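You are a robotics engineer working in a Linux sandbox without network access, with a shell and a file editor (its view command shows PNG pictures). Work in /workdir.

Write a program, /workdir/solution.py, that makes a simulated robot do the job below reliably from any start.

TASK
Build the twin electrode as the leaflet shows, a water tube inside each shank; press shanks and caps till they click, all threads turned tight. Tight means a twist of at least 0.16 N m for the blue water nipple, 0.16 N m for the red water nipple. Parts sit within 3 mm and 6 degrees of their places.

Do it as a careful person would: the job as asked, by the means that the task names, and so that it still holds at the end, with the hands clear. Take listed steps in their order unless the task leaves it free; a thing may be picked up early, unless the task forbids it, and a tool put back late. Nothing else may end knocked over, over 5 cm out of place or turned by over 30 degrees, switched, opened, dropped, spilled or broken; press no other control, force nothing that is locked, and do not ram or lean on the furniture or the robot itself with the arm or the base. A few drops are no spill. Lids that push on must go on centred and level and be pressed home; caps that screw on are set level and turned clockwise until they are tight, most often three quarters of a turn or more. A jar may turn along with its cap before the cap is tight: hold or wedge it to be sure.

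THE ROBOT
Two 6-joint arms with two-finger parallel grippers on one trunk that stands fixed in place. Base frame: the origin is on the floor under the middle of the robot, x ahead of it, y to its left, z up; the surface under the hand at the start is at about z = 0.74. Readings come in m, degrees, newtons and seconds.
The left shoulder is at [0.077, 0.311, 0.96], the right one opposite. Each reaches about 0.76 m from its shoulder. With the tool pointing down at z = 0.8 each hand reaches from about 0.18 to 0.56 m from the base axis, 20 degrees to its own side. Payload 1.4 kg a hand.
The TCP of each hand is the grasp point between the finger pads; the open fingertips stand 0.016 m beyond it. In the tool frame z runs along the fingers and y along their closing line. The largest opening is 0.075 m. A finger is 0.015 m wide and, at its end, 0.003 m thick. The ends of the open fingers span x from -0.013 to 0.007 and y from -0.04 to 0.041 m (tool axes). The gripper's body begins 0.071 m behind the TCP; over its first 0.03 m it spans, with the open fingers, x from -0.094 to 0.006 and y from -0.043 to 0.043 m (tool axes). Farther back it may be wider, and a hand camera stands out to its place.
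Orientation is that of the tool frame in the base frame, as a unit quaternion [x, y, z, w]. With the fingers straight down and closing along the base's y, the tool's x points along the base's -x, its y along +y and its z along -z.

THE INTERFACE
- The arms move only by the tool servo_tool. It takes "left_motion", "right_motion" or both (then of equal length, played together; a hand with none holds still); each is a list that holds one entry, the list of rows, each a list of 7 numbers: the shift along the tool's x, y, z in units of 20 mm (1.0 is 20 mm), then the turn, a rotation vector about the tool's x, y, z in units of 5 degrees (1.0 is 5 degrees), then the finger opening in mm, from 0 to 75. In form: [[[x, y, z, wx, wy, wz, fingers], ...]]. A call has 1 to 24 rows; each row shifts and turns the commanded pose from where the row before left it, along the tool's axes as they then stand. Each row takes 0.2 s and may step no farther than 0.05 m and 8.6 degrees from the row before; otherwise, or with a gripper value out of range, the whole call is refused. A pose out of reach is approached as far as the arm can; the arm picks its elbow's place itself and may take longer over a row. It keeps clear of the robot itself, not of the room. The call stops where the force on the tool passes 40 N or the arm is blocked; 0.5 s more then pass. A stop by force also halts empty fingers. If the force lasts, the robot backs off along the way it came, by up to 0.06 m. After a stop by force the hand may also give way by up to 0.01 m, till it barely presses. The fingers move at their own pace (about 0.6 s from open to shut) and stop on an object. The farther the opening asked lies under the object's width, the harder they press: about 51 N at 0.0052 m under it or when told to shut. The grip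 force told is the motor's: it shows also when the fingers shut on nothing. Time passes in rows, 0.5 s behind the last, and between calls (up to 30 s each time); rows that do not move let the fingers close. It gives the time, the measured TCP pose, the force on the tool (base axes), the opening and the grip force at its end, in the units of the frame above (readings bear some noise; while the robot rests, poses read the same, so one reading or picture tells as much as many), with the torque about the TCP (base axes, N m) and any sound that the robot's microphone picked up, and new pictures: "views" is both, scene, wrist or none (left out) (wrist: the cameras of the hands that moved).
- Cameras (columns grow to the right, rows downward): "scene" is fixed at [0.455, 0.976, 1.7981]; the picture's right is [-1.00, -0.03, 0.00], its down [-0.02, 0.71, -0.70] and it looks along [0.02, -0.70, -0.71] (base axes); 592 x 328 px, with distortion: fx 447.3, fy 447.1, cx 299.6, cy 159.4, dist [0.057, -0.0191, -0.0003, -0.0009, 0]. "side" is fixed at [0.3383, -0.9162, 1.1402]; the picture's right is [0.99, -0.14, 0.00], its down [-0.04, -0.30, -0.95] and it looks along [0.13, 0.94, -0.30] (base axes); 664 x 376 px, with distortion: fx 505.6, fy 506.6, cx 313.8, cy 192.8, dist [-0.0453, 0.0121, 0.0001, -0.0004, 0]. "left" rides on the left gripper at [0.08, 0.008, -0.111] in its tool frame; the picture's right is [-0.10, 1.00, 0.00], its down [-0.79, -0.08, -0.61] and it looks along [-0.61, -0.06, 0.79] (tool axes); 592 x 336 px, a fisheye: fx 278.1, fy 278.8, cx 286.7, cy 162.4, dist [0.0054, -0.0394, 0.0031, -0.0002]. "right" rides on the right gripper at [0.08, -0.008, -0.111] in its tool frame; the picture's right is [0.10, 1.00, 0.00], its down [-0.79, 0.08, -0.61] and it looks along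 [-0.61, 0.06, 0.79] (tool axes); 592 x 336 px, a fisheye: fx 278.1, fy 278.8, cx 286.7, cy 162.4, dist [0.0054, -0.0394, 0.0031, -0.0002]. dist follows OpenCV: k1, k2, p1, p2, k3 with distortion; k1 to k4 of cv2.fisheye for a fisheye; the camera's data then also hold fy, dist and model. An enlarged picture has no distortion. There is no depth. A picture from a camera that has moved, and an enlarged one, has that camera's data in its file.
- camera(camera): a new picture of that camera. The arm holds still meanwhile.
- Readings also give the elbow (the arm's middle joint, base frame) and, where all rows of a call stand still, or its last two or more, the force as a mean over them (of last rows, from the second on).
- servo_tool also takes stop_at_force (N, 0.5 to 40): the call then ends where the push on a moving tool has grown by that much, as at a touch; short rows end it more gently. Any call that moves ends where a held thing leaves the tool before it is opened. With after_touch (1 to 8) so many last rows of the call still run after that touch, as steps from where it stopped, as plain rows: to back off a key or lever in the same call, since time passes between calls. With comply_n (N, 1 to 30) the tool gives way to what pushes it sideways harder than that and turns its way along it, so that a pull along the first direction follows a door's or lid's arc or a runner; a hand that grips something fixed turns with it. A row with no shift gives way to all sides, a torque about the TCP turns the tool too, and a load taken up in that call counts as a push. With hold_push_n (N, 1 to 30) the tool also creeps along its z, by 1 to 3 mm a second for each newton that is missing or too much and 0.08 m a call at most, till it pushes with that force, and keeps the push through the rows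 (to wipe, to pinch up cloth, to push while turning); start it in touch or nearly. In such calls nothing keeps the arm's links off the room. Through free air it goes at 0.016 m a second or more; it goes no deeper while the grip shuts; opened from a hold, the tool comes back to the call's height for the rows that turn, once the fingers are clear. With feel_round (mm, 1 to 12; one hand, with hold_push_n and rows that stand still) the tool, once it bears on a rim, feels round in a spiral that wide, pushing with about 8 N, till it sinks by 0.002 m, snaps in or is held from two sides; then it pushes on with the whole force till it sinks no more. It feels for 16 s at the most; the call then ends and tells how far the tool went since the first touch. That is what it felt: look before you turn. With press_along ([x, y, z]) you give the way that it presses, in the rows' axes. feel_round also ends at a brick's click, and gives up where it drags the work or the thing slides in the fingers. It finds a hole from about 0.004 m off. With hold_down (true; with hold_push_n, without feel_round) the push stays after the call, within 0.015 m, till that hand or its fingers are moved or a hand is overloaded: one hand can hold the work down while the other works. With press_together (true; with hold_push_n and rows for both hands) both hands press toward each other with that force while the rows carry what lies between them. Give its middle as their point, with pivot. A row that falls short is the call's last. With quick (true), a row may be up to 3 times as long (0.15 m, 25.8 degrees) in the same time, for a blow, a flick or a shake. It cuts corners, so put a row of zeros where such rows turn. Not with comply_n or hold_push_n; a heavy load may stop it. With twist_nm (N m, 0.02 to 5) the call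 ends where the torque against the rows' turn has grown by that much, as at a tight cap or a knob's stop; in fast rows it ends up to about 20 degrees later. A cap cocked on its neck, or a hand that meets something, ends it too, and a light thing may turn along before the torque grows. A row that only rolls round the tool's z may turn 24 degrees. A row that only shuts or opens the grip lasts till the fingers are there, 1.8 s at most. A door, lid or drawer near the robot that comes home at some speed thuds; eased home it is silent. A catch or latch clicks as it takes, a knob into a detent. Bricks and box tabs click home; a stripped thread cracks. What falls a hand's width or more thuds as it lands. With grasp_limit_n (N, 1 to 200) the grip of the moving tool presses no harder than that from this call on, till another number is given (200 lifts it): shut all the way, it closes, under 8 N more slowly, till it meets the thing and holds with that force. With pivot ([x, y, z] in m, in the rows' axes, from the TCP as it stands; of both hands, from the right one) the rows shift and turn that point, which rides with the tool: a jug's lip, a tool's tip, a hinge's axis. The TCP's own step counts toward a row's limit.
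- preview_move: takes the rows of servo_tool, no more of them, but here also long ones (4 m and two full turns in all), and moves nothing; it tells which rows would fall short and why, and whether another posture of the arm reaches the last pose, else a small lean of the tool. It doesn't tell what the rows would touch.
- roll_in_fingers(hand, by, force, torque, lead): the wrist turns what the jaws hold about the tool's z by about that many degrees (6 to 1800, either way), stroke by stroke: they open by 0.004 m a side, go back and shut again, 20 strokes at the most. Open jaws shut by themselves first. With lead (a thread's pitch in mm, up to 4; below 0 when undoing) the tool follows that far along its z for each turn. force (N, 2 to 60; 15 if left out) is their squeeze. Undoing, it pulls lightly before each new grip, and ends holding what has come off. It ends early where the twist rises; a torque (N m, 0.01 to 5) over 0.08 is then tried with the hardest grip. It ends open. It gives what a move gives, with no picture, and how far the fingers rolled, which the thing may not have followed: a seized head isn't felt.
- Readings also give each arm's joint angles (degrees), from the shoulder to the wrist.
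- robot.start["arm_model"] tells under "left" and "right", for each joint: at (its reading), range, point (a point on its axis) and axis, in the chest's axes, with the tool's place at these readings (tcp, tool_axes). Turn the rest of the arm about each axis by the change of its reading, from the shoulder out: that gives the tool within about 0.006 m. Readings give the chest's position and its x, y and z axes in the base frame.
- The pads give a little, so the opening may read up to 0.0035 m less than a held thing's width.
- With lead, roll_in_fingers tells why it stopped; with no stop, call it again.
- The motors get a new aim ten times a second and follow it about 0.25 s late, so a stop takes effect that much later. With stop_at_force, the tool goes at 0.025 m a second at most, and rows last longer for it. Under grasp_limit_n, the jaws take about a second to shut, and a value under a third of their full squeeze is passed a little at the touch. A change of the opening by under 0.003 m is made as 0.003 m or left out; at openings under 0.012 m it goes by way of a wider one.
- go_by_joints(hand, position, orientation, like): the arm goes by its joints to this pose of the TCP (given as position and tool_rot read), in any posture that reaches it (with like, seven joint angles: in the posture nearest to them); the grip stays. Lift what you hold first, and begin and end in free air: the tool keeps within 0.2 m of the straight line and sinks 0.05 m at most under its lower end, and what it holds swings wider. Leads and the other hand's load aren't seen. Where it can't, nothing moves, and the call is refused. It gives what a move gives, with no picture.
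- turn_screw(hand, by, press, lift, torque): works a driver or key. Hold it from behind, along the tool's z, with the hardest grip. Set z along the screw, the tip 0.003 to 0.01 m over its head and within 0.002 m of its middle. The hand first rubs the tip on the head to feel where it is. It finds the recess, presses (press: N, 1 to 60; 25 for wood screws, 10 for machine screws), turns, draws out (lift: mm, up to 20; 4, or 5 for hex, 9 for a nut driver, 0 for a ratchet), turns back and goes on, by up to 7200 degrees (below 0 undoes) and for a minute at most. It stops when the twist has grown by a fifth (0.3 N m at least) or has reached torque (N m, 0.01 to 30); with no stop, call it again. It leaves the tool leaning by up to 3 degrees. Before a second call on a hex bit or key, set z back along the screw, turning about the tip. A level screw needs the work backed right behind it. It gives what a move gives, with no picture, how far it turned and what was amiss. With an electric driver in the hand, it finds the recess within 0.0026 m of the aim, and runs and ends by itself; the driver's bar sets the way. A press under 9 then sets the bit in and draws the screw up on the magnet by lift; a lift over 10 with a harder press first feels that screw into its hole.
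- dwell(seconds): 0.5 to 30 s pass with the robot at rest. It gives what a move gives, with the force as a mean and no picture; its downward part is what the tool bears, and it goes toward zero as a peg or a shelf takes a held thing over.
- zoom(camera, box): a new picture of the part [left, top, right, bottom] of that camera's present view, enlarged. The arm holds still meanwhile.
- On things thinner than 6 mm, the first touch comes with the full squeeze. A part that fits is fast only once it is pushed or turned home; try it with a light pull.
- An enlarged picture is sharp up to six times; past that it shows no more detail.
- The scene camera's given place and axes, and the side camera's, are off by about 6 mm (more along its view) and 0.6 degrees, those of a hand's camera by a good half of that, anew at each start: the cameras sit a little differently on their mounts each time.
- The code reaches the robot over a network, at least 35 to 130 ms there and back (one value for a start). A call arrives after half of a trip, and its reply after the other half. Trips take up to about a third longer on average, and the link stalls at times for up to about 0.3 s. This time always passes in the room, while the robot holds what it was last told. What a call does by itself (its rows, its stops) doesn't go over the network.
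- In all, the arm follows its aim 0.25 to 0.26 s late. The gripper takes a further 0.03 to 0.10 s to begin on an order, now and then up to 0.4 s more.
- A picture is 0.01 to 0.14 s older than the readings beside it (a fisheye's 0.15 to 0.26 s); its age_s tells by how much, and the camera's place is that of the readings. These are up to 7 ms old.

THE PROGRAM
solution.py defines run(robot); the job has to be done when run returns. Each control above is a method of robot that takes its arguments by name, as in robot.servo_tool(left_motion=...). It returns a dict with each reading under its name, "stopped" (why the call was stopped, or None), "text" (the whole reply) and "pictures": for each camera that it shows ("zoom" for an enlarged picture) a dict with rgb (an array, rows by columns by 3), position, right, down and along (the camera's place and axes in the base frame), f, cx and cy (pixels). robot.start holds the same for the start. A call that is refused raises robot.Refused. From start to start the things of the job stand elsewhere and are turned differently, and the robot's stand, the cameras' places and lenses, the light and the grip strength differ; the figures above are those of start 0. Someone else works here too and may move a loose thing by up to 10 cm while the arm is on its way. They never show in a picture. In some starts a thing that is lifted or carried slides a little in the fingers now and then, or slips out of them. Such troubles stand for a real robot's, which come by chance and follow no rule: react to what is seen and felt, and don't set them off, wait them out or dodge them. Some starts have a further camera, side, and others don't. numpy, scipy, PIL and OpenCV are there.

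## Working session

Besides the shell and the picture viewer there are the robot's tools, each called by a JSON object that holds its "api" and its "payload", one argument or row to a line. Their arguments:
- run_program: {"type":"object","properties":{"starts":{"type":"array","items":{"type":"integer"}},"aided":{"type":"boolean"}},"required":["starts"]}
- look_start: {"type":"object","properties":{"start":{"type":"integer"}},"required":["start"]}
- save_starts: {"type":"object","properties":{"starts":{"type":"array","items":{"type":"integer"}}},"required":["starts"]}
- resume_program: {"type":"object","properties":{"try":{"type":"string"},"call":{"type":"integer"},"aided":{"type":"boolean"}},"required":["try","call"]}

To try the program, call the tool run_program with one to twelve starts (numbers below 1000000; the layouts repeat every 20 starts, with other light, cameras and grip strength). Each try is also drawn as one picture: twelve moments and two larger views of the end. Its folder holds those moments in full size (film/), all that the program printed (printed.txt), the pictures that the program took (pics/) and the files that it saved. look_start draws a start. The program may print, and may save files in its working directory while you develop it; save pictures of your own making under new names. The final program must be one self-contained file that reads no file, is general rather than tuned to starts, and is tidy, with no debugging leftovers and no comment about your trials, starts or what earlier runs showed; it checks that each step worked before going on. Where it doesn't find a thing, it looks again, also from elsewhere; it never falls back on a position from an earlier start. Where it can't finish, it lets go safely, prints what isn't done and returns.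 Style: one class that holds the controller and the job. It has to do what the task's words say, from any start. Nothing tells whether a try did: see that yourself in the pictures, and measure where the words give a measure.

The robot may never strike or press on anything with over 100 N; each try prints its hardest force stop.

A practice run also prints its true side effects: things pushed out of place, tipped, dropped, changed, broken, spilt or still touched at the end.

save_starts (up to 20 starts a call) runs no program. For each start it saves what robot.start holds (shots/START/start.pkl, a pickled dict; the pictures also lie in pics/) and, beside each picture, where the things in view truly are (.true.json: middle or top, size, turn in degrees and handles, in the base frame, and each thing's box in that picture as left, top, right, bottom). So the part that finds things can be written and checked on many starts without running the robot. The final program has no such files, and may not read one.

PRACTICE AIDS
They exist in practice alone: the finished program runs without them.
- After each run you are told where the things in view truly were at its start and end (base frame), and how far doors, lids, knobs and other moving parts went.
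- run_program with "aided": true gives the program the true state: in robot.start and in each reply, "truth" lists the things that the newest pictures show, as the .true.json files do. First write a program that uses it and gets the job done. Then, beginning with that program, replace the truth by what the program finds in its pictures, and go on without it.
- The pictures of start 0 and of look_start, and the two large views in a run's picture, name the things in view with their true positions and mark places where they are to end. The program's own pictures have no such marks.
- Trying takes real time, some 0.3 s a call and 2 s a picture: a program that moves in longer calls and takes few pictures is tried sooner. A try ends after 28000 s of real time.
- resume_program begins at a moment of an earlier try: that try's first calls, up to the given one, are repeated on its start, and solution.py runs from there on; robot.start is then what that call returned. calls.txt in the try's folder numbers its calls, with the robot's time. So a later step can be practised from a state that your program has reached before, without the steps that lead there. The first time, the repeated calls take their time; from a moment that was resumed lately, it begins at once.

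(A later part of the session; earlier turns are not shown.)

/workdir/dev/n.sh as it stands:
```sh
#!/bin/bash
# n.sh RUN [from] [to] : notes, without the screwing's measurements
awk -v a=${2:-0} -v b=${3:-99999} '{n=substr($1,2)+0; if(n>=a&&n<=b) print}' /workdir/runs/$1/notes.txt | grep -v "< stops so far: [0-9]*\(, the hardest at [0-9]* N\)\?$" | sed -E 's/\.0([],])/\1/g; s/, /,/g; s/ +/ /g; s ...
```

{"api": "run_program", "payload": {
  "starts": [173,193,174,161,162,177,172,165,167,169,176,178],
  "aided": true
}}

```text
start 173: the program ran to its end; ended at 1798 s after 1024 calls; force stops 0; side effects: none; picture: runs/032_start173/film.png
truly, at the start (base frame, m): long water tube middle [0.497, 0.144, 0.791], turned -107.0 degrees; spatter sleeve middle [0.336, 0.066, 0.752], turned 55.0 degrees; short water tube middle [0.398, -0.325, 0.779], turned -88.0 degrees; spatter sleeve middle [0.371, -0.163, 0.752], turned -70.0 degrees; long shank middle [0.497, 0.297, 0.752], turned 112.0 degrees; welding cap middle [0.728, 0.044, 0.748], turned 80.0 degrees; blue water nipple middle [0.487, 0.194, 0.756], turned 64.0 degrees; blue dust cap middle [0.735, 0.135, 0.75], turned 71.0 degrees; short shank middle [0.628, -0.42, 0.752], turned 33.0 degrees; welding cap middle [0.469, -0.082, 0.748], turned 109.0 degrees; red water nipple middle [0.506, -0.288, 0.753], turned 167.0 degrees; red dust cap middle [0.326, -0.114, 0.75], turned 98.0 degrees; long shank block middle [0.497, 0.144, 0.75], turned -107.0 degrees; short shank block middle [0.398, -0.325, 0.75], turned -88.0 degrees
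truly, at the end (base frame, m): long water tube middle [0.525, -0.067, 0.807], turned -172.0 degrees; spatter sleeve middle [0.525, -0.067, 0.816], turned -21.0 degrees; short water tube middle [0.525, -0.133, 0.795], turned -101.0 degrees; spatter sleeve middle [0.525, -0.133, 0.816], turned -90.0 degrees; long shank middle [0.525, -0.067, 0.826], turned 160.0 degrees; welding cap middle [0.525, -0.067, 0.876], turned -75.0 degrees; blue water nipple middle [0.525, -0.01, 0.802], turned 135.0 degrees; blue dust cap middle [0.525, -0.01, 0.816], turned 46.0 degrees; short shank middle [0.525, -0.133, 0.814], turned -120.0 degrees; welding cap middle [0.525, -0.133, 0.852], turned 170.0 degrees; red water nipple middle [0.525, -0.19, 0.802], turned -79.0 degrees; red dust cap middle [0.525, -0.19, 0.816], turned 178.0 degrees; short shank block middle [0.399, -0.326, 0.75], turned -88.0 degrees; long shank block middle [0.497, 0.144, 0.75], turned -107.0 degrees
[1024] The twin electrode is built.
real 1825 s, cpu 174 s, sim 1798 s, calls 1024, pics 262

start 193: the program ran to its end; ended at 1751 s after 1016 calls; force stops 0; side effects: none; picture: runs/032_start193/film.png
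truly, at the start (base frame, m): long water tube middle [0.497, 0.144, 0.791], turned -107.0 degrees; spatter sleeve middle [0.336, 0.066, 0.752], turned 55.0 degrees; short water tube middle [0.398, -0.325, 0.779], turned -88.0 degrees; spatter sleeve middle [0.371, -0.163, 0.752], turned -70.0 degrees; long shank middle [0.497, 0.297, 0.752], turned 112.0 degrees; welding cap middle [0.728, 0.044, 0.748], turned 80.0 degrees; blue water nipple middle [0.487, 0.194, 0.756], turned 64.0 degrees; blue dust cap middle [0.735, 0.135, 0.75], turned 71.0 degrees; short shank middle [0.628, -0.42, 0.752], turned 33.0 degrees; welding cap middle [0.469, -0.082, 0.748], turned 109.0 degrees; red water nipple middle [0.506, -0.288, 0.753], turned 167.0 degrees; red dust cap middle [0.326, -0.114, 0.75], turned 98.0 degrees; long shank block middle [0.497, 0.144, 0.75], turned -107.0 degrees; short shank block middle [0.398, -0.325, 0.75], turned -88.0 degrees
truly, at the end (base frame, m): long water tube middle [0.525, -0.067, 0.807], turned -159.0 degrees; spatter sleeve middle [0.525, -0.067, 0.816], turned 30.0 degrees; short water tube middle [0.525, -0.133, 0.795], turned -100.0 degrees; spatter sleeve middle [0.525, -0.134, 0.816], turned -102.0 degrees; long shank middle [0.525, -0.067, 0.826], turned 160.0 degrees; welding cap middle [0.525, -0.067, 0.876], turned 20.0 degrees; blue water nipple middle [0.525, -0.01, 0.802], turned 133.0 degrees; blue dust cap middle [0.525, -0.01, 0.816], turned 42.0 degrees; short shank middle [0.525, -0.133, 0.814], turned -136.0 degrees; welding cap middle [0.525, -0.133, 0.852], turned -109.0 degrees; red water nipple middle [0.525, -0.19, 0.802], turned -100.0 degrees; red dust cap middle [0.525, -0.19, 0.816], turned 68.0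 degrees; short shank block middle [0.398, -0.325, 0.75], turned -88.0 degrees; long shank block middle [0.497, 0.144, 0.75], turned -107.0 degrees
[480] Trying again: the red dust cap is not where it was seen
[1016] The twin electrode is built.
real 1825 s, cpu 171 s, sim 1751 s, calls 1016, pics 260

start 174: the program ran to its end; ended at 1652 s after 929 calls; force stops 0; side effects: none; picture: runs/032_start174/film.png
truly, at the start (base frame, m): long water tube middle [0.457, 0.24, 0.791], turned -85.0 degrees; spatter sleeve middle [0.384, 0.152, 0.752], turned -121.0 degrees; short water tube middle [0.508, -0.284, 0.779], turned -100.0 degrees; spatter sleeve middle [0.355, -0.157, 0.752], turned -127.0 degrees; long shank middle [0.395, -0.037, 0.752], turned -142.0 degrees; welding cap middle [0.633, 0.118, 0.748], turned 162.0 degrees; blue water nipple middle [0.564, 0.215, 0.753], turned -39.0 degrees; blue dust cap middle [0.633, 0.308, 0.75], turned 48.0 degrees; short shank middle [0.762, -0.233, 0.752], turned 168.0 degrees; welding cap middle [0.381, -0.283, 0.748], turned -18.0 degrees; red water nipple middle [0.608, -0.395, 0.753], turned -178.0 degrees; red dust cap middle [0.414, -0.11, 0.75], turned -135.0 degrees; long shank block middle [0.457, 0.24, 0.75], turned -85.0 degrees; short shank block middle [0.508, -0.284, 0.75], turned -100.0 degrees
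truly, at the end (base frame, m): long water tube middle [0.525, 0.033, 0.807], turned -57.0 degrees; spatter sleeve middle [0.525, 0.033, 0.816], turned -77.0 degrees; short water tube middle [0.525, -0.033, 0.795], turned -101.0 degrees; spatter sleeve middle [0.525, -0.034, 0.816], turned -79.0 degrees; long shank middle [0.525, 0.033, 0.826], turned 150.0 degrees; welding cap middle [0.525, 0.033, 0.876], turned 81.0 degrees; blue water nipple middle [0.525, 0.09, 0.802], turned 161.0 degrees; blue dust cap middle [0.525, 0.09, 0.816], turned 14.0 degrees; short shank middle [0.525, -0.033, 0.814], turned -90.0 degrees; welding cap middle [0.525, -0.033, 0.852], turned -110.0 degrees; red water nipple middle [0.525, -0.09, 0.802], turned -89.0 degrees; red dust cap middle [0.525, -0.09, 0.816], turned 159.0 degrees; long shank block middle [0.457, 0.24, 0.75], turned -85.0 degrees; short shank block middle [0.509, -0.284, 0.75], turned -100.0 degrees
[929] The twin electrode is built.
real 1765 s, cpu 150 s, sim 1652 s, calls 929, pics 244

start 161: the program ran to its end; ended at 2023 s after 1034 calls; force stops 0; side effects: none; picture: runs/032_start161/film.png
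truly, at the start (base frame, m): long water tube middle [0.416, 0.303, 0.791], turned -86.0 degrees; spatter sleeve middle [0.571, 0.399, 0.752], turned -146.0 degrees; short water tube middle [0.471, -0.079, 0.779], turned -96.0 degrees; spatter sleeve middle [0.544, -0.211, 0.752], turned 13.0 degrees; long shank middle [0.583, 0.063, 0.752], turned 94.0 degrees; welding cap middle [0.656, 0.406, 0.748], turned 83.0 degrees; blue water nipple middle [0.433, 0.132, 0.753], turned 179.0 degrees; blue dust cap middle [0.475, 0.37, 0.75], turned -38.0 degrees; short shank middle [0.66, -0.019, 0.752], turned -23.0 degrees; welding cap middle [0.44, -0.346, 0.748], turned 144.0 degrees; red water nipple middle [0.655, -0.156, 0.753], turned -155.0 degrees; red dust cap middle [0.558, -0.163, 0.75], turned 90.0 degrees; short shank block middle [0.471, -0.079, 0.75], turned -96.0 degrees; long shank block middle [0.416, 0.303, 0.75], turned -86.0 degrees
truly, at the end (base frame, m): long water tube middle [0.525, 0.133, 0.807], turned -49.0 degrees; spatter sleeve middle [0.525, 0.133, 0.816], turned 139.0 degrees; short water tube middle [0.525, 0.067, 0.795], turned -80.0 degrees; spatter sleeve middle [0.525, 0.067, 0.816], turned 65.0 degrees; long shank middle [0.525, 0.133, 0.826], turned 160.0 degrees; welding cap middle [0.525, 0.133, 0.876], turned 109.0 degrees; blue water nipple middle [0.525, 0.19, 0.802], turned 91.0 degrees; blue dust cap middle [0.525, 0.19, 0.816], turned -96.0 degrees; short shank middle [0.525, 0.067, 0.814], turned 160.0 degrees; welding cap middle [0.525, 0.067, 0.852], turned -109.0 degrees; red water nipple middle [0.525, 0.01, 0.802], turned -81.0 degrees; red dust cap middle [0.525, 0.01, 0.816], turned 144.0 degrees; long shank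 block middle [0.416, 0.303, 0.75], turned -86.0 degrees; short shank block middle [0.471, -0.078, 0.75], turned -96.0 degrees
[930] Trying again: the short shank's welding cap is not where it was seen
[941] Trying again: the short shank's welding cap is not where it was seen
[952] Trying again: the short shank's welding cap is not where it was seen
[1034] The twin electrode is built.
real 2048 s, cpu 240 s, sim 2023 s, calls 1034, pics 266

start 162: the program ran to its end; ended at 1697 s after 959 calls; force stops 0; side effects: none; picture: runs/032_start162/film.png
truly, at the start (base frame, m): long water tube middle [0.278, 0.653, 0.791], turned -46.0 degrees; spatter sleeve middle [0.072, 0.698, 0.752], turned 38.0 degrees; short water tube middle [0.507, 0.205, 0.779], turned -18.0 degrees; spatter sleeve middle [0.323, 0.248, 0.752], turned 15.0 degrees; long shank middle [0.48, 0.422, 0.752], turned -39.0 degrees; welding cap middle [0.201, 0.546, 0.748], turned 121.0 degrees; blue water nipple middle [0.451, 0.547, 0.753], turned 152.0 degrees; blue dust cap middle [0.037, 0.501, 0.75], turned 145.0 degrees; short shank middle [0.654, 0.298, 0.752], turned 51.0 degrees; welding cap middle [0.632, 0.199, 0.748], turned -154.0 degrees; red water nipple middle [0.253, 0.353, 0.753], turned -126.0 degrees; red dust cap middle [0.423, 0.29, 0.75], turned 134.0 degrees; short shank block middle [0.507, 0.205, 0.75], turned -18.0 degrees; long shank block middle [0.278, 0.653, 0.75], turned -46.0 degrees; leaflet middle [0.627, 0.602, 0.873], turned -45.0 degrees
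truly, at the end (base frame, m): long water tube middle [0.348, 0.465, 0.807], turned -144.0 degrees; spatter sleeve middle [0.347, 0.465, 0.816], turned -121.0 degrees; short water tube middle [0.395, 0.418, 0.795], turned -42.0 degrees; spatter sleeve middle [0.395, 0.418, 0.816], turned -56.0 degrees; long shank middle [0.348, 0.465, 0.826], turned 149.0 degrees; welding cap middle [0.348, 0.465, 0.876], turned 146.0 degrees; blue water nipple middle [0.308, 0.506, 0.802], turned 149.0 degrees; blue dust cap middle [0.308, 0.506, 0.816], turned 58.0 degrees; short shank middle [0.395, 0.419, 0.814], turned -131.0 degrees; welding cap middle [0.395, 0.419, 0.852], turned -87.0 degrees; red water nipple middle [0.435, 0.378, 0.802], turned -137.0 degrees; red dust cap middle [0.435, 0.378, 0.816], turned 29.0 degrees; long shank block middle [0.278, 0.653, 0.75], turned -46.0 degrees; short shank block middle [0.507, 0.205, 0.75], turned -18.0 degrees
[596] Trying again: the short shank is not where it was seen
[959] The twin electrode is built.
real 1872 s, cpu 199 s, sim 1697 s, calls 959, pics 282

start 177: the program ran to its end; ended at 1693 s after 954 calls; force stops 0; side effects: none; picture: runs/032_start177/film.png
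truly, at the start (base frame, m): long water tube middle [0.543, 0.369, 0.791], turned -97.0 degrees; spatter sleeve middle [0.407, 0.209, 0.752], turned 25.0 degrees; short water tube middle [0.55, -0.134, 0.779], turned -64.0 degrees; spatter sleeve middle [0.43, -0.249, 0.752], turned 26.0 degrees; long shank middle [0.644, 0.287, 0.752], turned -10.0 degrees; welding cap middle [0.63, 0.171, 0.748], turned 84.0 degrees; blue water nipple middle [0.435, 0.52, 0.753], turned 101.0 degrees; blue dust cap middle [0.294, 0.391, 0.75], turned -159.0 degrees; short shank middle [0.333, -0.027, 0.752], turned 142.0 degrees; welding cap middle [0.536, -0.267, 0.748], turned 67.0 degrees; red water nipple middle [0.591, -0.06, 0.753], turned -79.0 degrees; red dust cap middle [0.603, 0.043, 0.75], turned -54.0 degrees; long shank block middle [0.543, 0.369, 0.75], turned -97.0 degrees; short shank block middle [0.55, -0.134, 0.75], turned -64.0 degrees
truly, at the end (base frame, m): long water tube middle [0.525, 0.183, 0.807], turned -110.0 degrees; spatter sleeve middle [0.525, 0.183, 0.816], turned 51.0 degrees; short water tube middle [0.525, 0.117, 0.795], turned -20.0 degrees; spatter sleeve middle [0.525, 0.117, 0.816], turned 40.0 degrees; long shank middle [0.525, 0.183, 0.826], turned 103.0 degrees; welding cap middle [0.525, 0.183, 0.876], turned 159.0 degrees; blue water nipple middle [0.525, 0.24, 0.802], turned 171.0 degrees; blue dust cap middle [0.525, 0.24, 0.816], turned -155.0 degrees; short shank middle [0.525, 0.117, 0.814], turned -150.0 degrees; welding cap middle [0.525, 0.117, 0.852], turned -109.0 degrees; red water nipple middle [0.525, 0.06, 0.802], turned 147.0 degrees; red dust cap middle [0.525, 0.06, 0.816], turned -123.0 degrees; long shank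 block middle [0.543, 0.369, 0.75], turned -97.0 degrees; short shank block middle [0.549, -0.134, 0.75], turned -64.0 degrees
[234] Trying again: the right arm was stopped: stopped in row 6 (right hand): the held thing left the tool; the commanded pose is now the measured one
[798] Trying again: something holds up the short shank's sleeve
[954] The twin electrode is built.
real 1833 s, cpu 165 s, sim 1693 s, calls 954, pics 261

start 172: the program ran to its end; ended at 1679 s after 953 calls; force stops 0; side effects: none; picture: runs/032_start172/film.png
truly, at the start (base frame, m): long water tube middle [0.414, 0.242, 0.791], turned -98.0 degrees; spatter sleeve middle [0.424, 0.137, 0.752], turned 96.0 degrees; short water tube middle [0.561, -0.195, 0.779], turned -80.0 degrees; spatter sleeve middle [0.597, -0.294, 0.752], turned 22.0 degrees; long shank middle [0.358, 0.134, 0.752], turned 19.0 degrees; welding cap middle [0.429, 0.311, 0.748], turned -103.0 degrees; blue water nipple middle [0.531, 0.423, 0.753], turned -119.0 degrees; blue dust cap middle [0.658, 0.139, 0.75], turned 100.0 degrees; short shank middle [0.676, -0.035, 0.752], turned -28.0 degrees; welding cap middle [0.341, 0.014, 0.748], turned -57.0 degrees; red water nipple middle [0.423, 0.027, 0.753], turned -142.0 degrees; red dust cap middle [0.637, 0.101, 0.75], turned 69.0 degrees; long shank block middle [0.414, 0.242, 0.75], turned -98.0 degrees; short shank block middle [0.561, -0.195, 0.75], turned -80.0 degrees
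truly, at the end (base frame, m): long water tube middle [0.525, 0.083, 0.807], turned -170.0 degrees; spatter sleeve middle [0.525, 0.083, 0.816], turned 123.0 degrees; short water tube middle [0.525, 0.017, 0.795], turned -69.0 degrees; spatter sleeve middle [0.525, 0.017, 0.816], turned 114.0 degrees; long shank middle [0.525, 0.083, 0.826], turned 176.0 degrees; welding cap middle [0.525, 0.083, 0.876], turned 140.0 degrees; blue water nipple middle [0.525, 0.14, 0.802], turned 89.0 degrees; blue dust cap middle [0.525, 0.14, 0.816], turned 84.0 degrees; short shank middle [0.525, 0.017, 0.814], turned 95.0 degrees; welding cap middle [0.525, 0.017, 0.852], turned -150.0 degrees; red water nipple middle [0.525, -0.04, 0.802], turned 140.0 degrees; red dust cap middle [0.525, -0.04, 0.816], turned 76.0 degrees; long shank block middle [0.414, 0.242, 0.75], turned -98.0 degrees; short shank block middle [0.561, -0.197, 0.75], turned -80.0 degrees
[545] Trying again: the long shank is not where it was seen
[923] Trying again: the short shank's welding cap is not on its seat
[953] The twin electrode is built.
real 1787 s, cpu 168 s, sim 1679 s, calls 953, pics 255

start 165: the program ran to its end; ended at 1814 s after 1026 calls; force stops 0; side effects: none; picture: runs/032_start165/film.png
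truly, at the start (base frame, m): long water tube middle [0.503, 0.173, 0.791], turned -93.0 degrees; spatter sleeve middle [0.387, -0.033, 0.752], turned -73.0 degrees; short water tube middle [0.614, -0.304, 0.779], turned -67.0 degrees; spatter sleeve middle [0.379, -0.247, 0.752], turned 155.0 degrees; long shank middle [0.592, 0.062, 0.752], turned 130.0 degrees; welding cap middle [0.585, 0.248, 0.748], turned 144.0 degrees; blue water nipple middle [0.394, 0.247, 0.753], turned -59.0 degrees; blue dust cap middle [0.399, -0.134, 0.75], turned 29.0 degrees; short shank middle [0.32, -0.355, 0.752], turned 148.0 degrees; welding cap middle [0.626, -0.106, 0.748], turned 93.0 degrees; red water nipple middle [0.618, -0.071, 0.753], turned 129.0 degrees; red dust cap middle [0.333, -0.171, 0.75], turned -23.0 degrees; long shank block middle [0.503, 0.173, 0.75], turned -93.0 degrees; short shank block middle [0.614, -0.304, 0.75], turned -67.0 degrees
truly, at the end (base frame, m): long water tube middle [0.525, -0.067, 0.807], turned -82.0 degrees; spatter sleeve middle [0.525, -0.067, 0.816], turned -155.0 degrees; short water tube middle [0.525, -0.133, 0.795], turned -20.0 degrees; spatter sleeve middle [0.525, -0.133, 0.816], turned 124.0 degrees; long shank middle [0.525, -0.067, 0.826], turned -133.0 degrees; welding cap middle [0.525, -0.067, 0.876], turned 81.0 degrees; blue water nipple middle [0.525, -0.01, 0.802], turned 129.0 degrees; blue dust cap middle [0.525, -0.01, 0.816], turned 8.0 degrees; short shank middle [0.525, -0.133, 0.814], turned -110.0 degrees; welding cap middle [0.525, -0.133, 0.852], turned 152.0 degrees; red water nipple middle [0.525, -0.19, 0.802], turned -4.0 degrees; red dust cap middle [0.525, -0.19, 0.816], turned -80.0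 degrees; long shank block middle [0.502, 0.173, 0.75], turned -93.0 degrees; short shank block middle [0.614, -0.304, 0.75], turned -67.0 degrees
[1026] The twin electrode is built.
real 1955 s, cpu 192 s, sim 1814 s, calls 1026, pics 265

start 167: the program ran to its end; ended at 1646 s after 923 calls; force stops 0; side effects: none; picture: runs/032_start167/film.png
truly, at the start (base frame, m): long water tube middle [0.567, 0.349, 0.791], turned -99.0 degrees; spatter sleeve middle [0.38, 0.17, 0.752], turned -60.0 degrees; short water tube middle [0.554, -0.129, 0.779], turned -58.0 degrees; spatter sleeve middle [0.385, -0.066, 0.752], turned 9.0 degrees; long shank middle [0.684, 0.047, 0.752], turned -124.0 degrees; welding cap middle [0.375, 0.547, 0.748], turned -126.0 degrees; blue water nipple middle [0.41, 0.346, 0.753], turned -76.0 degrees; blue dust cap middle [0.502, 0.281, 0.75], turned 160.0 degrees; short shank middle [0.486, -0.287, 0.752], turned 59.0 degrees; welding cap middle [0.649, -0.239, 0.748], turned -59.0 degrees; red water nipple middle [0.596, 0.038, 0.753], turned -151.0 degrees; red dust cap middle [0.515, -0.216, 0.75], turned 63.0 degrees; long shank block middle [0.567, 0.349, 0.75], turned -99.0 degrees; short shank block middle [0.554, -0.129, 0.75], turned -58.0 degrees
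truly, at the end (base frame, m): long water tube middle [0.525, 0.133, 0.807], turned -130.0 degrees; spatter sleeve middle [0.525, 0.133, 0.816], turned -30.0 degrees; short water tube middle [0.525, 0.067, 0.795], turned -59.0 degrees; spatter sleeve middle [0.525, 0.068, 0.816], turned 38.0 degrees; long shank middle [0.525, 0.133, 0.826], turned 160.0 degrees; welding cap middle [0.525, 0.133, 0.876], turned 99.0 degrees; blue water nipple middle [0.525, 0.19, 0.802], turned 149.0 degrees; blue dust cap middle [0.525, 0.19, 0.816], turned 134.0 degrees; short shank middle [0.525, 0.067, 0.814], turned 174.0 degrees; welding cap middle [0.525, 0.067, 0.852], turned 151.0 degrees; red water nipple middle [0.525, 0.01, 0.802], turned 134.0 degrees; red dust cap middle [0.525, 0.01, 0.816], turned 35.0 degrees; long shank block middle [0.567, 0.349, 0.75], turned -99.0 degrees; short shank block middle [0.555, -0.13, 0.75], turned -58.0 degrees
[923] The twin electrode is built.
real 1723 s, cpu 159 s, sim 1646 s, calls 923, pics 247

start 169: the program ran to its end; ended at 1710 s after 930 calls; force stops 0; side effects: none; picture: runs/032_start169/film.png
truly, at the start (base frame, m): long water tube middle [0.564, 0.319, 0.791], turned -95.0 degrees; spatter sleeve middle [0.425, 0.328, 0.752], turned 39.0 degrees; short water tube middle [0.474, -0.209, 0.779], turned -59.0 degrees; spatter sleeve middle [0.411, 0.057, 0.752], turned 90.0 degrees; long shank middle [0.349, 0.059, 0.752], turned -86.0 degrees; welding cap middle [0.605, 0.191, 0.748], turned -69.0 degrees; blue water nipple middle [0.349, -0.011, 0.753], turned -60.0 degrees; blue dust cap middle [0.533, 0.22, 0.75], turned -131.0 degrees; short shank middle [0.383, -0.364,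 0.752], turned -151.0 degrees; welding cap middle [0.594, -0.175, 0.748], turned 80.0 degrees; red water nipple middle [0.33, -0.36, 0.753], turned 124.0 degrees; red dust cap middle [0.43, -0.05, 0.75], turned -121.0 degrees; short shank block middle [0.474, -0.209, 0.75], turned -59.0 degrees
truly, at the end (base frame, m): long water tube middle [0.525, 0.083, 0.807], turned -121.0 degrees; spatter sleeve middle [0.525, 0.083, 0.816], turned 85.0 degrees; short water tube middle [0.525, 0.017, 0.795], turned -81.0 degrees; spatter sleeve middle [0.525, 0.017, 0.816], turned 68.0 degrees; long shank middle [0.525, 0.083, 0.826], turned 150.0 degrees; welding cap middle [0.525, 0.083, 0.876], turned 170.0 degrees; blue water nipple middle [0.525, 0.14, 0.802], turned -162.0 degrees; blue dust cap middle [0.525, 0.14, 0.816], turned -171.0 degrees; short shank middle [0.525, 0.017, 0.814], turned 143.0 degrees; welding cap middle [0.525, 0.017, 0.852], turned 179.0 degrees; red water nipple middle [0.525, -0.04, 0.802], turned 164.0 degrees; red dust cap middle [0.525, -0.04, 0.816], turned -173.0 degrees; short shank block middle [0.475, -0.209, 0.75], turned -59.0 degrees; long shank block middle [0.564, 0.319, 0.75], turned -95.0 degrees
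[899] Trying again: the right arm was stopped: right hand out of reach, approached as far as the arm can
[930] The twin electrode is built.
real 1846 s, cpu 170 s, sim 1710 s, calls 930, pics 259

start 176: the program ran to its end; ended at 1712 s after 933 calls; force stops 0; side effects: none; picture: runs/032_start176/film.png
truly, at the start (base frame, m): long water tube middle [0.502, 0.272, 0.791], turned -78.0 degrees; spatter sleeve middle [0.676, 0.372, 0.752], turned -101.0 degrees; short water tube middle [0.522, -0.24, 0.779], turned -86.0 degrees; spatter sleeve middle [0.387, -0.158, 0.752], turned 128.0 degrees; long shank middle [0.43, 0.353, 0.752], turned -169.0 degrees; welding cap middle [0.639, 0.184, 0.748], turned -167.0 degrees; blue water nipple middle [0.396, -0.052, 0.753], turned -3.0 degrees; blue dust cap middle [0.404, 0.054, 0.75], turned -27.0 degrees; short shank middle [0.621, -0.057, 0.752], turned 90.0 degrees; welding cap middle [0.304, -0.19, 0.748], turned -51.0 degrees; red water nipple middle [0.525, -0.311, 0.753], turned -140.0 degrees; red dust cap middle [0.401, -0.255, 0.75], turned 114.0 degrees; long shank block middle [0.502, 0.272, 0.75], turned -78.0 degrees; short shank block middle [0.522, -0.24, 0.75], turned -86.0 degrees
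truly, at the end (base frame, m): long water tube middle [0.525, 0.033, 0.807], turned -81.0 degrees; spatter sleeve middle [0.525, 0.032, 0.816], turned -145.0 degrees; short water tube middle [0.525, -0.033, 0.795], turned 0.0 degrees; spatter sleeve middle [0.526, -0.033, 0.816], turned 113.0 degrees; long shank middle [0.525, 0.033, 0.826], turned -146.0 degrees; welding cap middle [0.525, 0.033, 0.876], turned 81.0 degrees; blue water nipple middle [0.525, 0.09, 0.802], turned 65.0 degrees; blue dust cap middle [0.525, 0.09, 0.816], turned -29.0 degrees; short shank middle [0.525, -0.033, 0.814], turned 148.0 degrees; welding cap middle [0.525, -0.033, 0.852], turned -140.0 degrees; red water nipple middle [0.525, -0.09, 0.802], turned -79.0 degrees; red dust cap middle [0.525, -0.09, 0.816], turned 178.0 degrees; long shank block middle [0.502, 0.272, 0.75], turned -78.0 degrees; short shank block middle [0.523, -0.24, 0.75], turned -86.0 degrees
[933] The twin electrode is built.
real 1821 s, cpu 164 s, sim 1712 s, calls 933, pics 260

start 178: the program ran to its end; ended at 1839 s after 955 calls; force stops 0; side effects: none; picture: runs/032_start178/film.png
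truly, at the start (base frame, m): long water tube middle [0.499, 0.215, 0.791], turned -86.0 degrees; spatter sleeve middle [0.378, 0.278, 0.752], turned -173.0 degrees; short water tube middle [0.521, -0.256, 0.779], turned -69.0 degrees; spatter sleeve middle [0.403, 0.01, 0.752], turned 133.0 degrees; long shank middle [0.319, 0.076, 0.752], turned 114.0 degrees; welding cap middle [0.61, 0.297, 0.748], turned -9.0 degrees; blue water nipple middle [0.669, 0.218, 0.753], turned 56.0 degrees; blue dust cap middle [0.446, 0.138, 0.75], turned -86.0 degrees; short shank middle [0.555, -0.445, 0.752], turned -53.0 degrees; welding cap middle [0.444, -0.075, 0.748], turned -163.0 degrees; red water nipple middle [0.392, -0.094, 0.753], turned 68.0 degrees; red dust cap middle [0.582, -0.37, 0.75], turned 105.0 degrees; long shank block middle [0.499, 0.215, 0.75], turned -86.0 degrees; short shank block middle [0.521, -0.256, 0.75], turned -69.0 degrees
truly, at the end (base frame, m): long water tube middle [0.525, 0.033, 0.807], turned -142.0 degrees; spatter sleeve middle [0.524, 0.033, 0.816], turned -125.0 degrees; short water tube middle [0.525, -0.033, 0.795], turned 1.0 degrees; spatter sleeve middle [0.524, -0.033, 0.816], turned 170.0 degrees; long shank middle [0.525, 0.033, 0.826], turned -139.0 degrees; welding cap middle [0.525, 0.033, 0.876], turned -179.0 degrees; blue water nipple middle [0.525, 0.09, 0.802], turned -146.0 degrees; blue dust cap middle [0.525, 0.09, 0.816], turned -89.0 degrees; short shank middle [0.525, -0.033, 0.814], turned -150.0 degrees; welding cap middle [0.525, -0.033, 0.852], turned -79.0 degrees; red water nipple middle [0.525, -0.09, 0.802], turned -141.0 degrees; red dust cap middle [0.525, -0.09, 0.816], turned 157.0 degrees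; long shank block middle [0.499, 0.215, 0.75], turned -86.0 degrees; short shank block middle [0.521, -0.256, 0.75], turned -69.0 degrees
[382] Trying again: the blue dust cap is not where it was seen
[955] The twin electrode is built.
real 1935 s, cpu 179 s, sim 1839 s, calls 955, pics 244
```

```bash
cd /workdir/dev; W=170 ./n.sh 032_start161 905 975; echo; W=170 ./n.sh 032_start169 880 915
```

```text
[907 t1745] identify right [0.58,0.05] [451,-341,8] [-0.89,0.46,-0]
[910 t1752] identify right [0.69,0.14] [451,-342,8] [-0.9,0.44,-0]
[910 t1752] plan right tilt 0.0 open 34 total 2.7 ROUGH
[913 t1758] last look [0.67] [0.3,-2.7,-0.4,7.4,-0,0]
[913 t1758] last look [0.91] [4.4,-2.8,-2.9,8.5,-0.1,-0]
[917 t1767] closed right width 15.4 in hand [-9.3,0,13] [0.98,-0,-0.17]
[923 t1782] STEP short shank's welding cap loose
[926 t1788] identify right [0.78,0.13] [396,-245,8] [-0.72,0.69,-0]
[926 t1788] plan left tilt -42.0 open 34 total 8.1 direct
[930 t1798] last look [0.48] [-1.2,-4.1,-22.1,-8.7,-0.1,-0]
[930 t1798] last look [0.51] [-6.2,-4.1,-7.4,1.9,0.1,-0]
[930 t1798] PRINT Trying again: the short shank's welding cap is not where it was seen
[930 t1798] RECOVER short shank's welding cap loose False
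[930 t1798] recovered loose
[930 t1798] STEP short shank's welding cap loose
[934 t1809] identify right [0.76,0.09] [396,-244,8] [-0.72,0.69,0]
[937 t1816] identify right [0.68,0.08] [397,-247,8] [-0.72,0.7,-0]
[937 t1816] plan left tilt -42.0 open 34 total 8.1 direct
[941 t1828] last look [0.41] [-1,-5.4,-20.1,-5.7,-0.1,0]
[941 t1828] last look [0.52] [-6.2,-5.5,-5,3.1,0.1,-0]
[941 t1828] PRINT Trying again: the short shank's welding cap is not where it was seen
[941 t1828] RECOVER short shank's welding cap loose False
[941 t1828] recovered loose
[941 t1828] STEP short shank's welding cap loose
[945 t1838] identify right [0.71,0.04] [396,-244,8] [-0.71,0.7,-0]
[948 t1845] identify right [0.67,0.07] [397,-247,8] [-0.72,0.7,-0]
[948 t1845] plan left tilt -42.0 open 34 total 8.1 direct
[952 t1857] last look [0.46] [-1.3,-4.8,-20,-3.3,-0,0]
[952 t1857] last look [0.53] [-6.2,-5,-4.8,3.7,0.1,-0]
[952 t1857] PRINT Trying again: the short shank's welding cap is not where it was seen
[952 t1857] RECOVER short shank's welding cap loose False
[952 t1857] recovered loose
[952 t1857] STEP short shank's welding cap loose
[956 t1867] identify right [0.74,0.07] [396,-245,8] [-0.72,0.69,-0]
[959 t1874] identify right [0.66,0.06] [397,-247,8] [-0.65,0.76,-0]
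[962 t1881] identify right [0.61,0.03] [397,-244,8] [-0.65,0.76,-0]
[962 t1881] plan right tilt 57.0 open 34 total 6.6 direct
[965 t1891] last look [0.83] [0.3,-1,0.7,-0.4,0.2,-0]
[968 t1897] closed right width 15.1 in hand [6.6,0,14.4] [-0.84,-0,-0.54]
[969 t1898] STEP short shank's welding cap held
[969 t1898] setting 7.4 watcher 8.0

[882 t1616] m [0.8,3.4,126.7] -> [2.8,2.7,125.4] lean [0.7,-1.1] [94,76,0,89] true [-1,1,125] tilt 2 b [1,4,-4]
[890 t1630] m [0.1,-0.3,115.2] -> [-0.2,-0,114.9] lean [0.7,-0.6] [94,80,0,91] true [-4,-1,115] tilt 1 b [2,4,-4]
[895 t1636] m [0.3,-0.1,110.7] -> [-0.5,0.2,110.4] lean [2.9,-1.9] [88,92,0,93] true [-4,-1,111] tilt 2 b [2,4,-4]
[899 t1646] < right hand out of reach,approached as far as the arm can: row 1 (row 1: joint 4 at its end (1 is at the shoulder); short by 0.009 m and 1.0 degrees)
[899 t1647] PRINT Trying again: the right arm was stopped: right hand out of reach,approached as far as the arm can
[899 t1647] RECOVER short shank's welding cap set False
[904 t1658] m [0,0,110] -> [0.1,0.1,111] lean [0.1,-0.1] [96] true [-4,-1,111] tilt 2 b [0,0,0]
[904 t1658] recovered set
[904 t1658] STEP short shank's welding cap set
```

```bash
cd /workdir/dev; W=170 ./n.sh 032_start177 765 815; echo; W=170 ./n.sh 032_start172 900 953
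```

```text
[766 t1354] m [0.4,-0.2,122.2] -> [0.7,0.1,122] lean [-0.1,-0.1] [99,94] true [1,-2,122] tilt 0 b [0,1,-1]
[772 t1362] m [0,0,64] -> [-0.1,0.7,64.2] lean [0.1,-0.2] [77,81] true [-0,-2,64] tilt 0 b [0,1,-1]
[772 t1362] STEP short shank's sleeve loose
[775 t1368] identify right [1,1] [423,-257,13] [0,0.01,1]
[775 t1368] plan right tilt 48.0 open 46 total 4.1 direct
[778 t1372] last look [0.62] [-1.3,0.7,-0,0.1,-0.1,-0]
[778 t1372] last look [0.73] [4.5,-0.5,-2.4,0.1,0.4,-0]
[782 t1380] closed right width 27.4 in hand [11.2,-0,19.1] [-0.74,0,-0.67]
[783 t1382] STEP short shank's sleeve held
[783 t1382] setting 7.4 watcher 8.4
[792 t1405] m [-2.5,0.6,116.5] -> [0.9,2.7,114.2] lean [2.9,3.5] [95,43] true [4,5,114] tilt 0 b [-2,0,-2]
[798 t1415] m [2,3.2,113.3] -> [5,6.9,112.7] lean [-1.8,-3.6] [90,78] true [4,4,113] tilt 6 b [-2,1,-1]
[798 t1415] PRINT Trying again: something holds up the short shank's sleeve
[798 t1415] RECOVER short shank's sleeve held False
[800 t1418] recovered held
[800 t1418] STEP short shank's sleeve held
[800 t1418] setting 4.5 watcher 5.4
[807 t1428] m [-1.4,-0.8,120.3] -> [-0.7,-0.3,120] lean [-0.1,-0.1] [89,82] true [-2,-3,120] tilt 1 b [-1,-1,-1]
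[813 t1439] m [-0.5,-1.8,104.3] -> [0,-1.4,104.2] lean [0.3,-0] [87,76] true [-1,-4,104] tilt 1 b [-1,-2,-1]

[910 t1609] regrip left width 15.4 watcher 9.0 ['left','right']
[913 t1610] m [0.1,0.2,109.9] -> [0.4,0.1,110.9] lean [-1,1.5] [100,92] true [-0,-0,111] tilt 1 b [-2,-2,-2]
[916 t1616] < heard: snap
[917 t1622] press 21 snap tilt 24.0
[919 t1622] m [0.1,-0.4,103.6] -> [0.3,0.2,103.7] lean [0.1,-0] [100,75] true [-0,-0,104] tilt 1 b [-2,-2,-2]
[923 t1627] m [-0,0,102] -> [0.3,-0,103.5] lean [1,-0.1] [100,98] true [-0,-0,104] tilt 1 b [-2,-2,-2]
[923 t1627] PRINT Trying again: the short shank's welding cap is not on its seat
[923 t1627] RECOVER short shank's welding cap set False
[927 t1634] m [-0,-0,103.5] -> [0.2,-0.1,103.7] lean [0.2,0.3] [98] true [-0,-0,104] tilt 1 b [0,0,0]
[927 t1634] recovered set
[927 t1634] STEP short shank's welding cap set
[937 t1650] < heard: pop
[939 t1656] regrip left width 15.4 watcher 9.1 ['left','right']
[942 t1656] m [-0,0.1,103.8] -> [0.3,0.5,103.4] lean [0,-1] [100,85] true [-0,-0,103] tilt 1 b [-1,-1,-1]
[944 t1660] < heard: snap
[945 t1667] press 26 snap tilt 25.0
[947 t1667] m [0.5,0.2,102.7] -> [0.1,0.3,102.2] lean [2.4,-2.1] [100,93] true [-0,-0,102] tilt 2 b [-1,-1,-1]
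[951 t1671] m [-0,0,102] -> [0,0.2,102.2] lean [1.9,-1.7] [100,98] true [-0,-0,102] tilt 2 b [-1,-1,-1]
[953 t1679] PRINT The twin electrode is built.
```

```bash
cd /workdir/dev; cat pv.py | head -40; python3 pv.py 032_start161 930
```

```text
"""python3 dev/pv.py RUN calls... : pictures with the fitted outlines (cyan: guess, magenta: fit)"""
from off import *
def pic(r,i,size=None):
    d=r.d; v=r.view(i); m=v.meta; im=v.rgb[:,:,::-1].copy(); d.holder.pose=m['holder']
    for p in d.parts: p.state,p.pose=m['parts'][p.name]
    for b,T in zip(d.blocks,m['blocks']): b.pose=T
    if 'fit' in m:
        by={t.name:t for t in [d.holder]+d.parts}; ts=[by[k] for k in m['fit'][1] if k in by]
        for t in ts[-2:]:
            if t.pose is not None and t is not d.holder and not os.environ.get('NOGUESS'): dots(im,d.edges(v,t)[1],(255,255,0),.6)
        v.pose=m['fit'][0]
        for t in ts: t.pose=m['fit'][1][t.name]
        for t in ts: dots(im,d.edges(v,t)[1],(255,0,255),1.1)
    return cv2.resize(im,None,fx=size/im.shape[1],fy=size/im.shape[1],interpolation=cv2.INTER_AREA) if size else im
if __name__=='__main__':
    r=Run(sys.argv[1]); ns=[m['n'] for m in r.metas]; I=[]
    for a in sys.argv[2:]:
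        if a.startswith('-'): I+=range(len(ns)+int(a),len(ns))
        elif ':' in a: lo,hi=map(int,a.split(':')); I+=[i for i,n in enumerate(ns) if lo<=n<=hi]
        else: I.append(ns.index(int(a)))
    cols=min(len(I),4 if len(I)!=6 else 3) if len(I)<13 else 6; size=int(os.environ.get('SIZE',min(500,1440//cols)))
    sheet([pic(r,i,size) for i in I],cols,labels=['%d %s'%(ns[i],r.metas[i]['camera']) for i in I])
```

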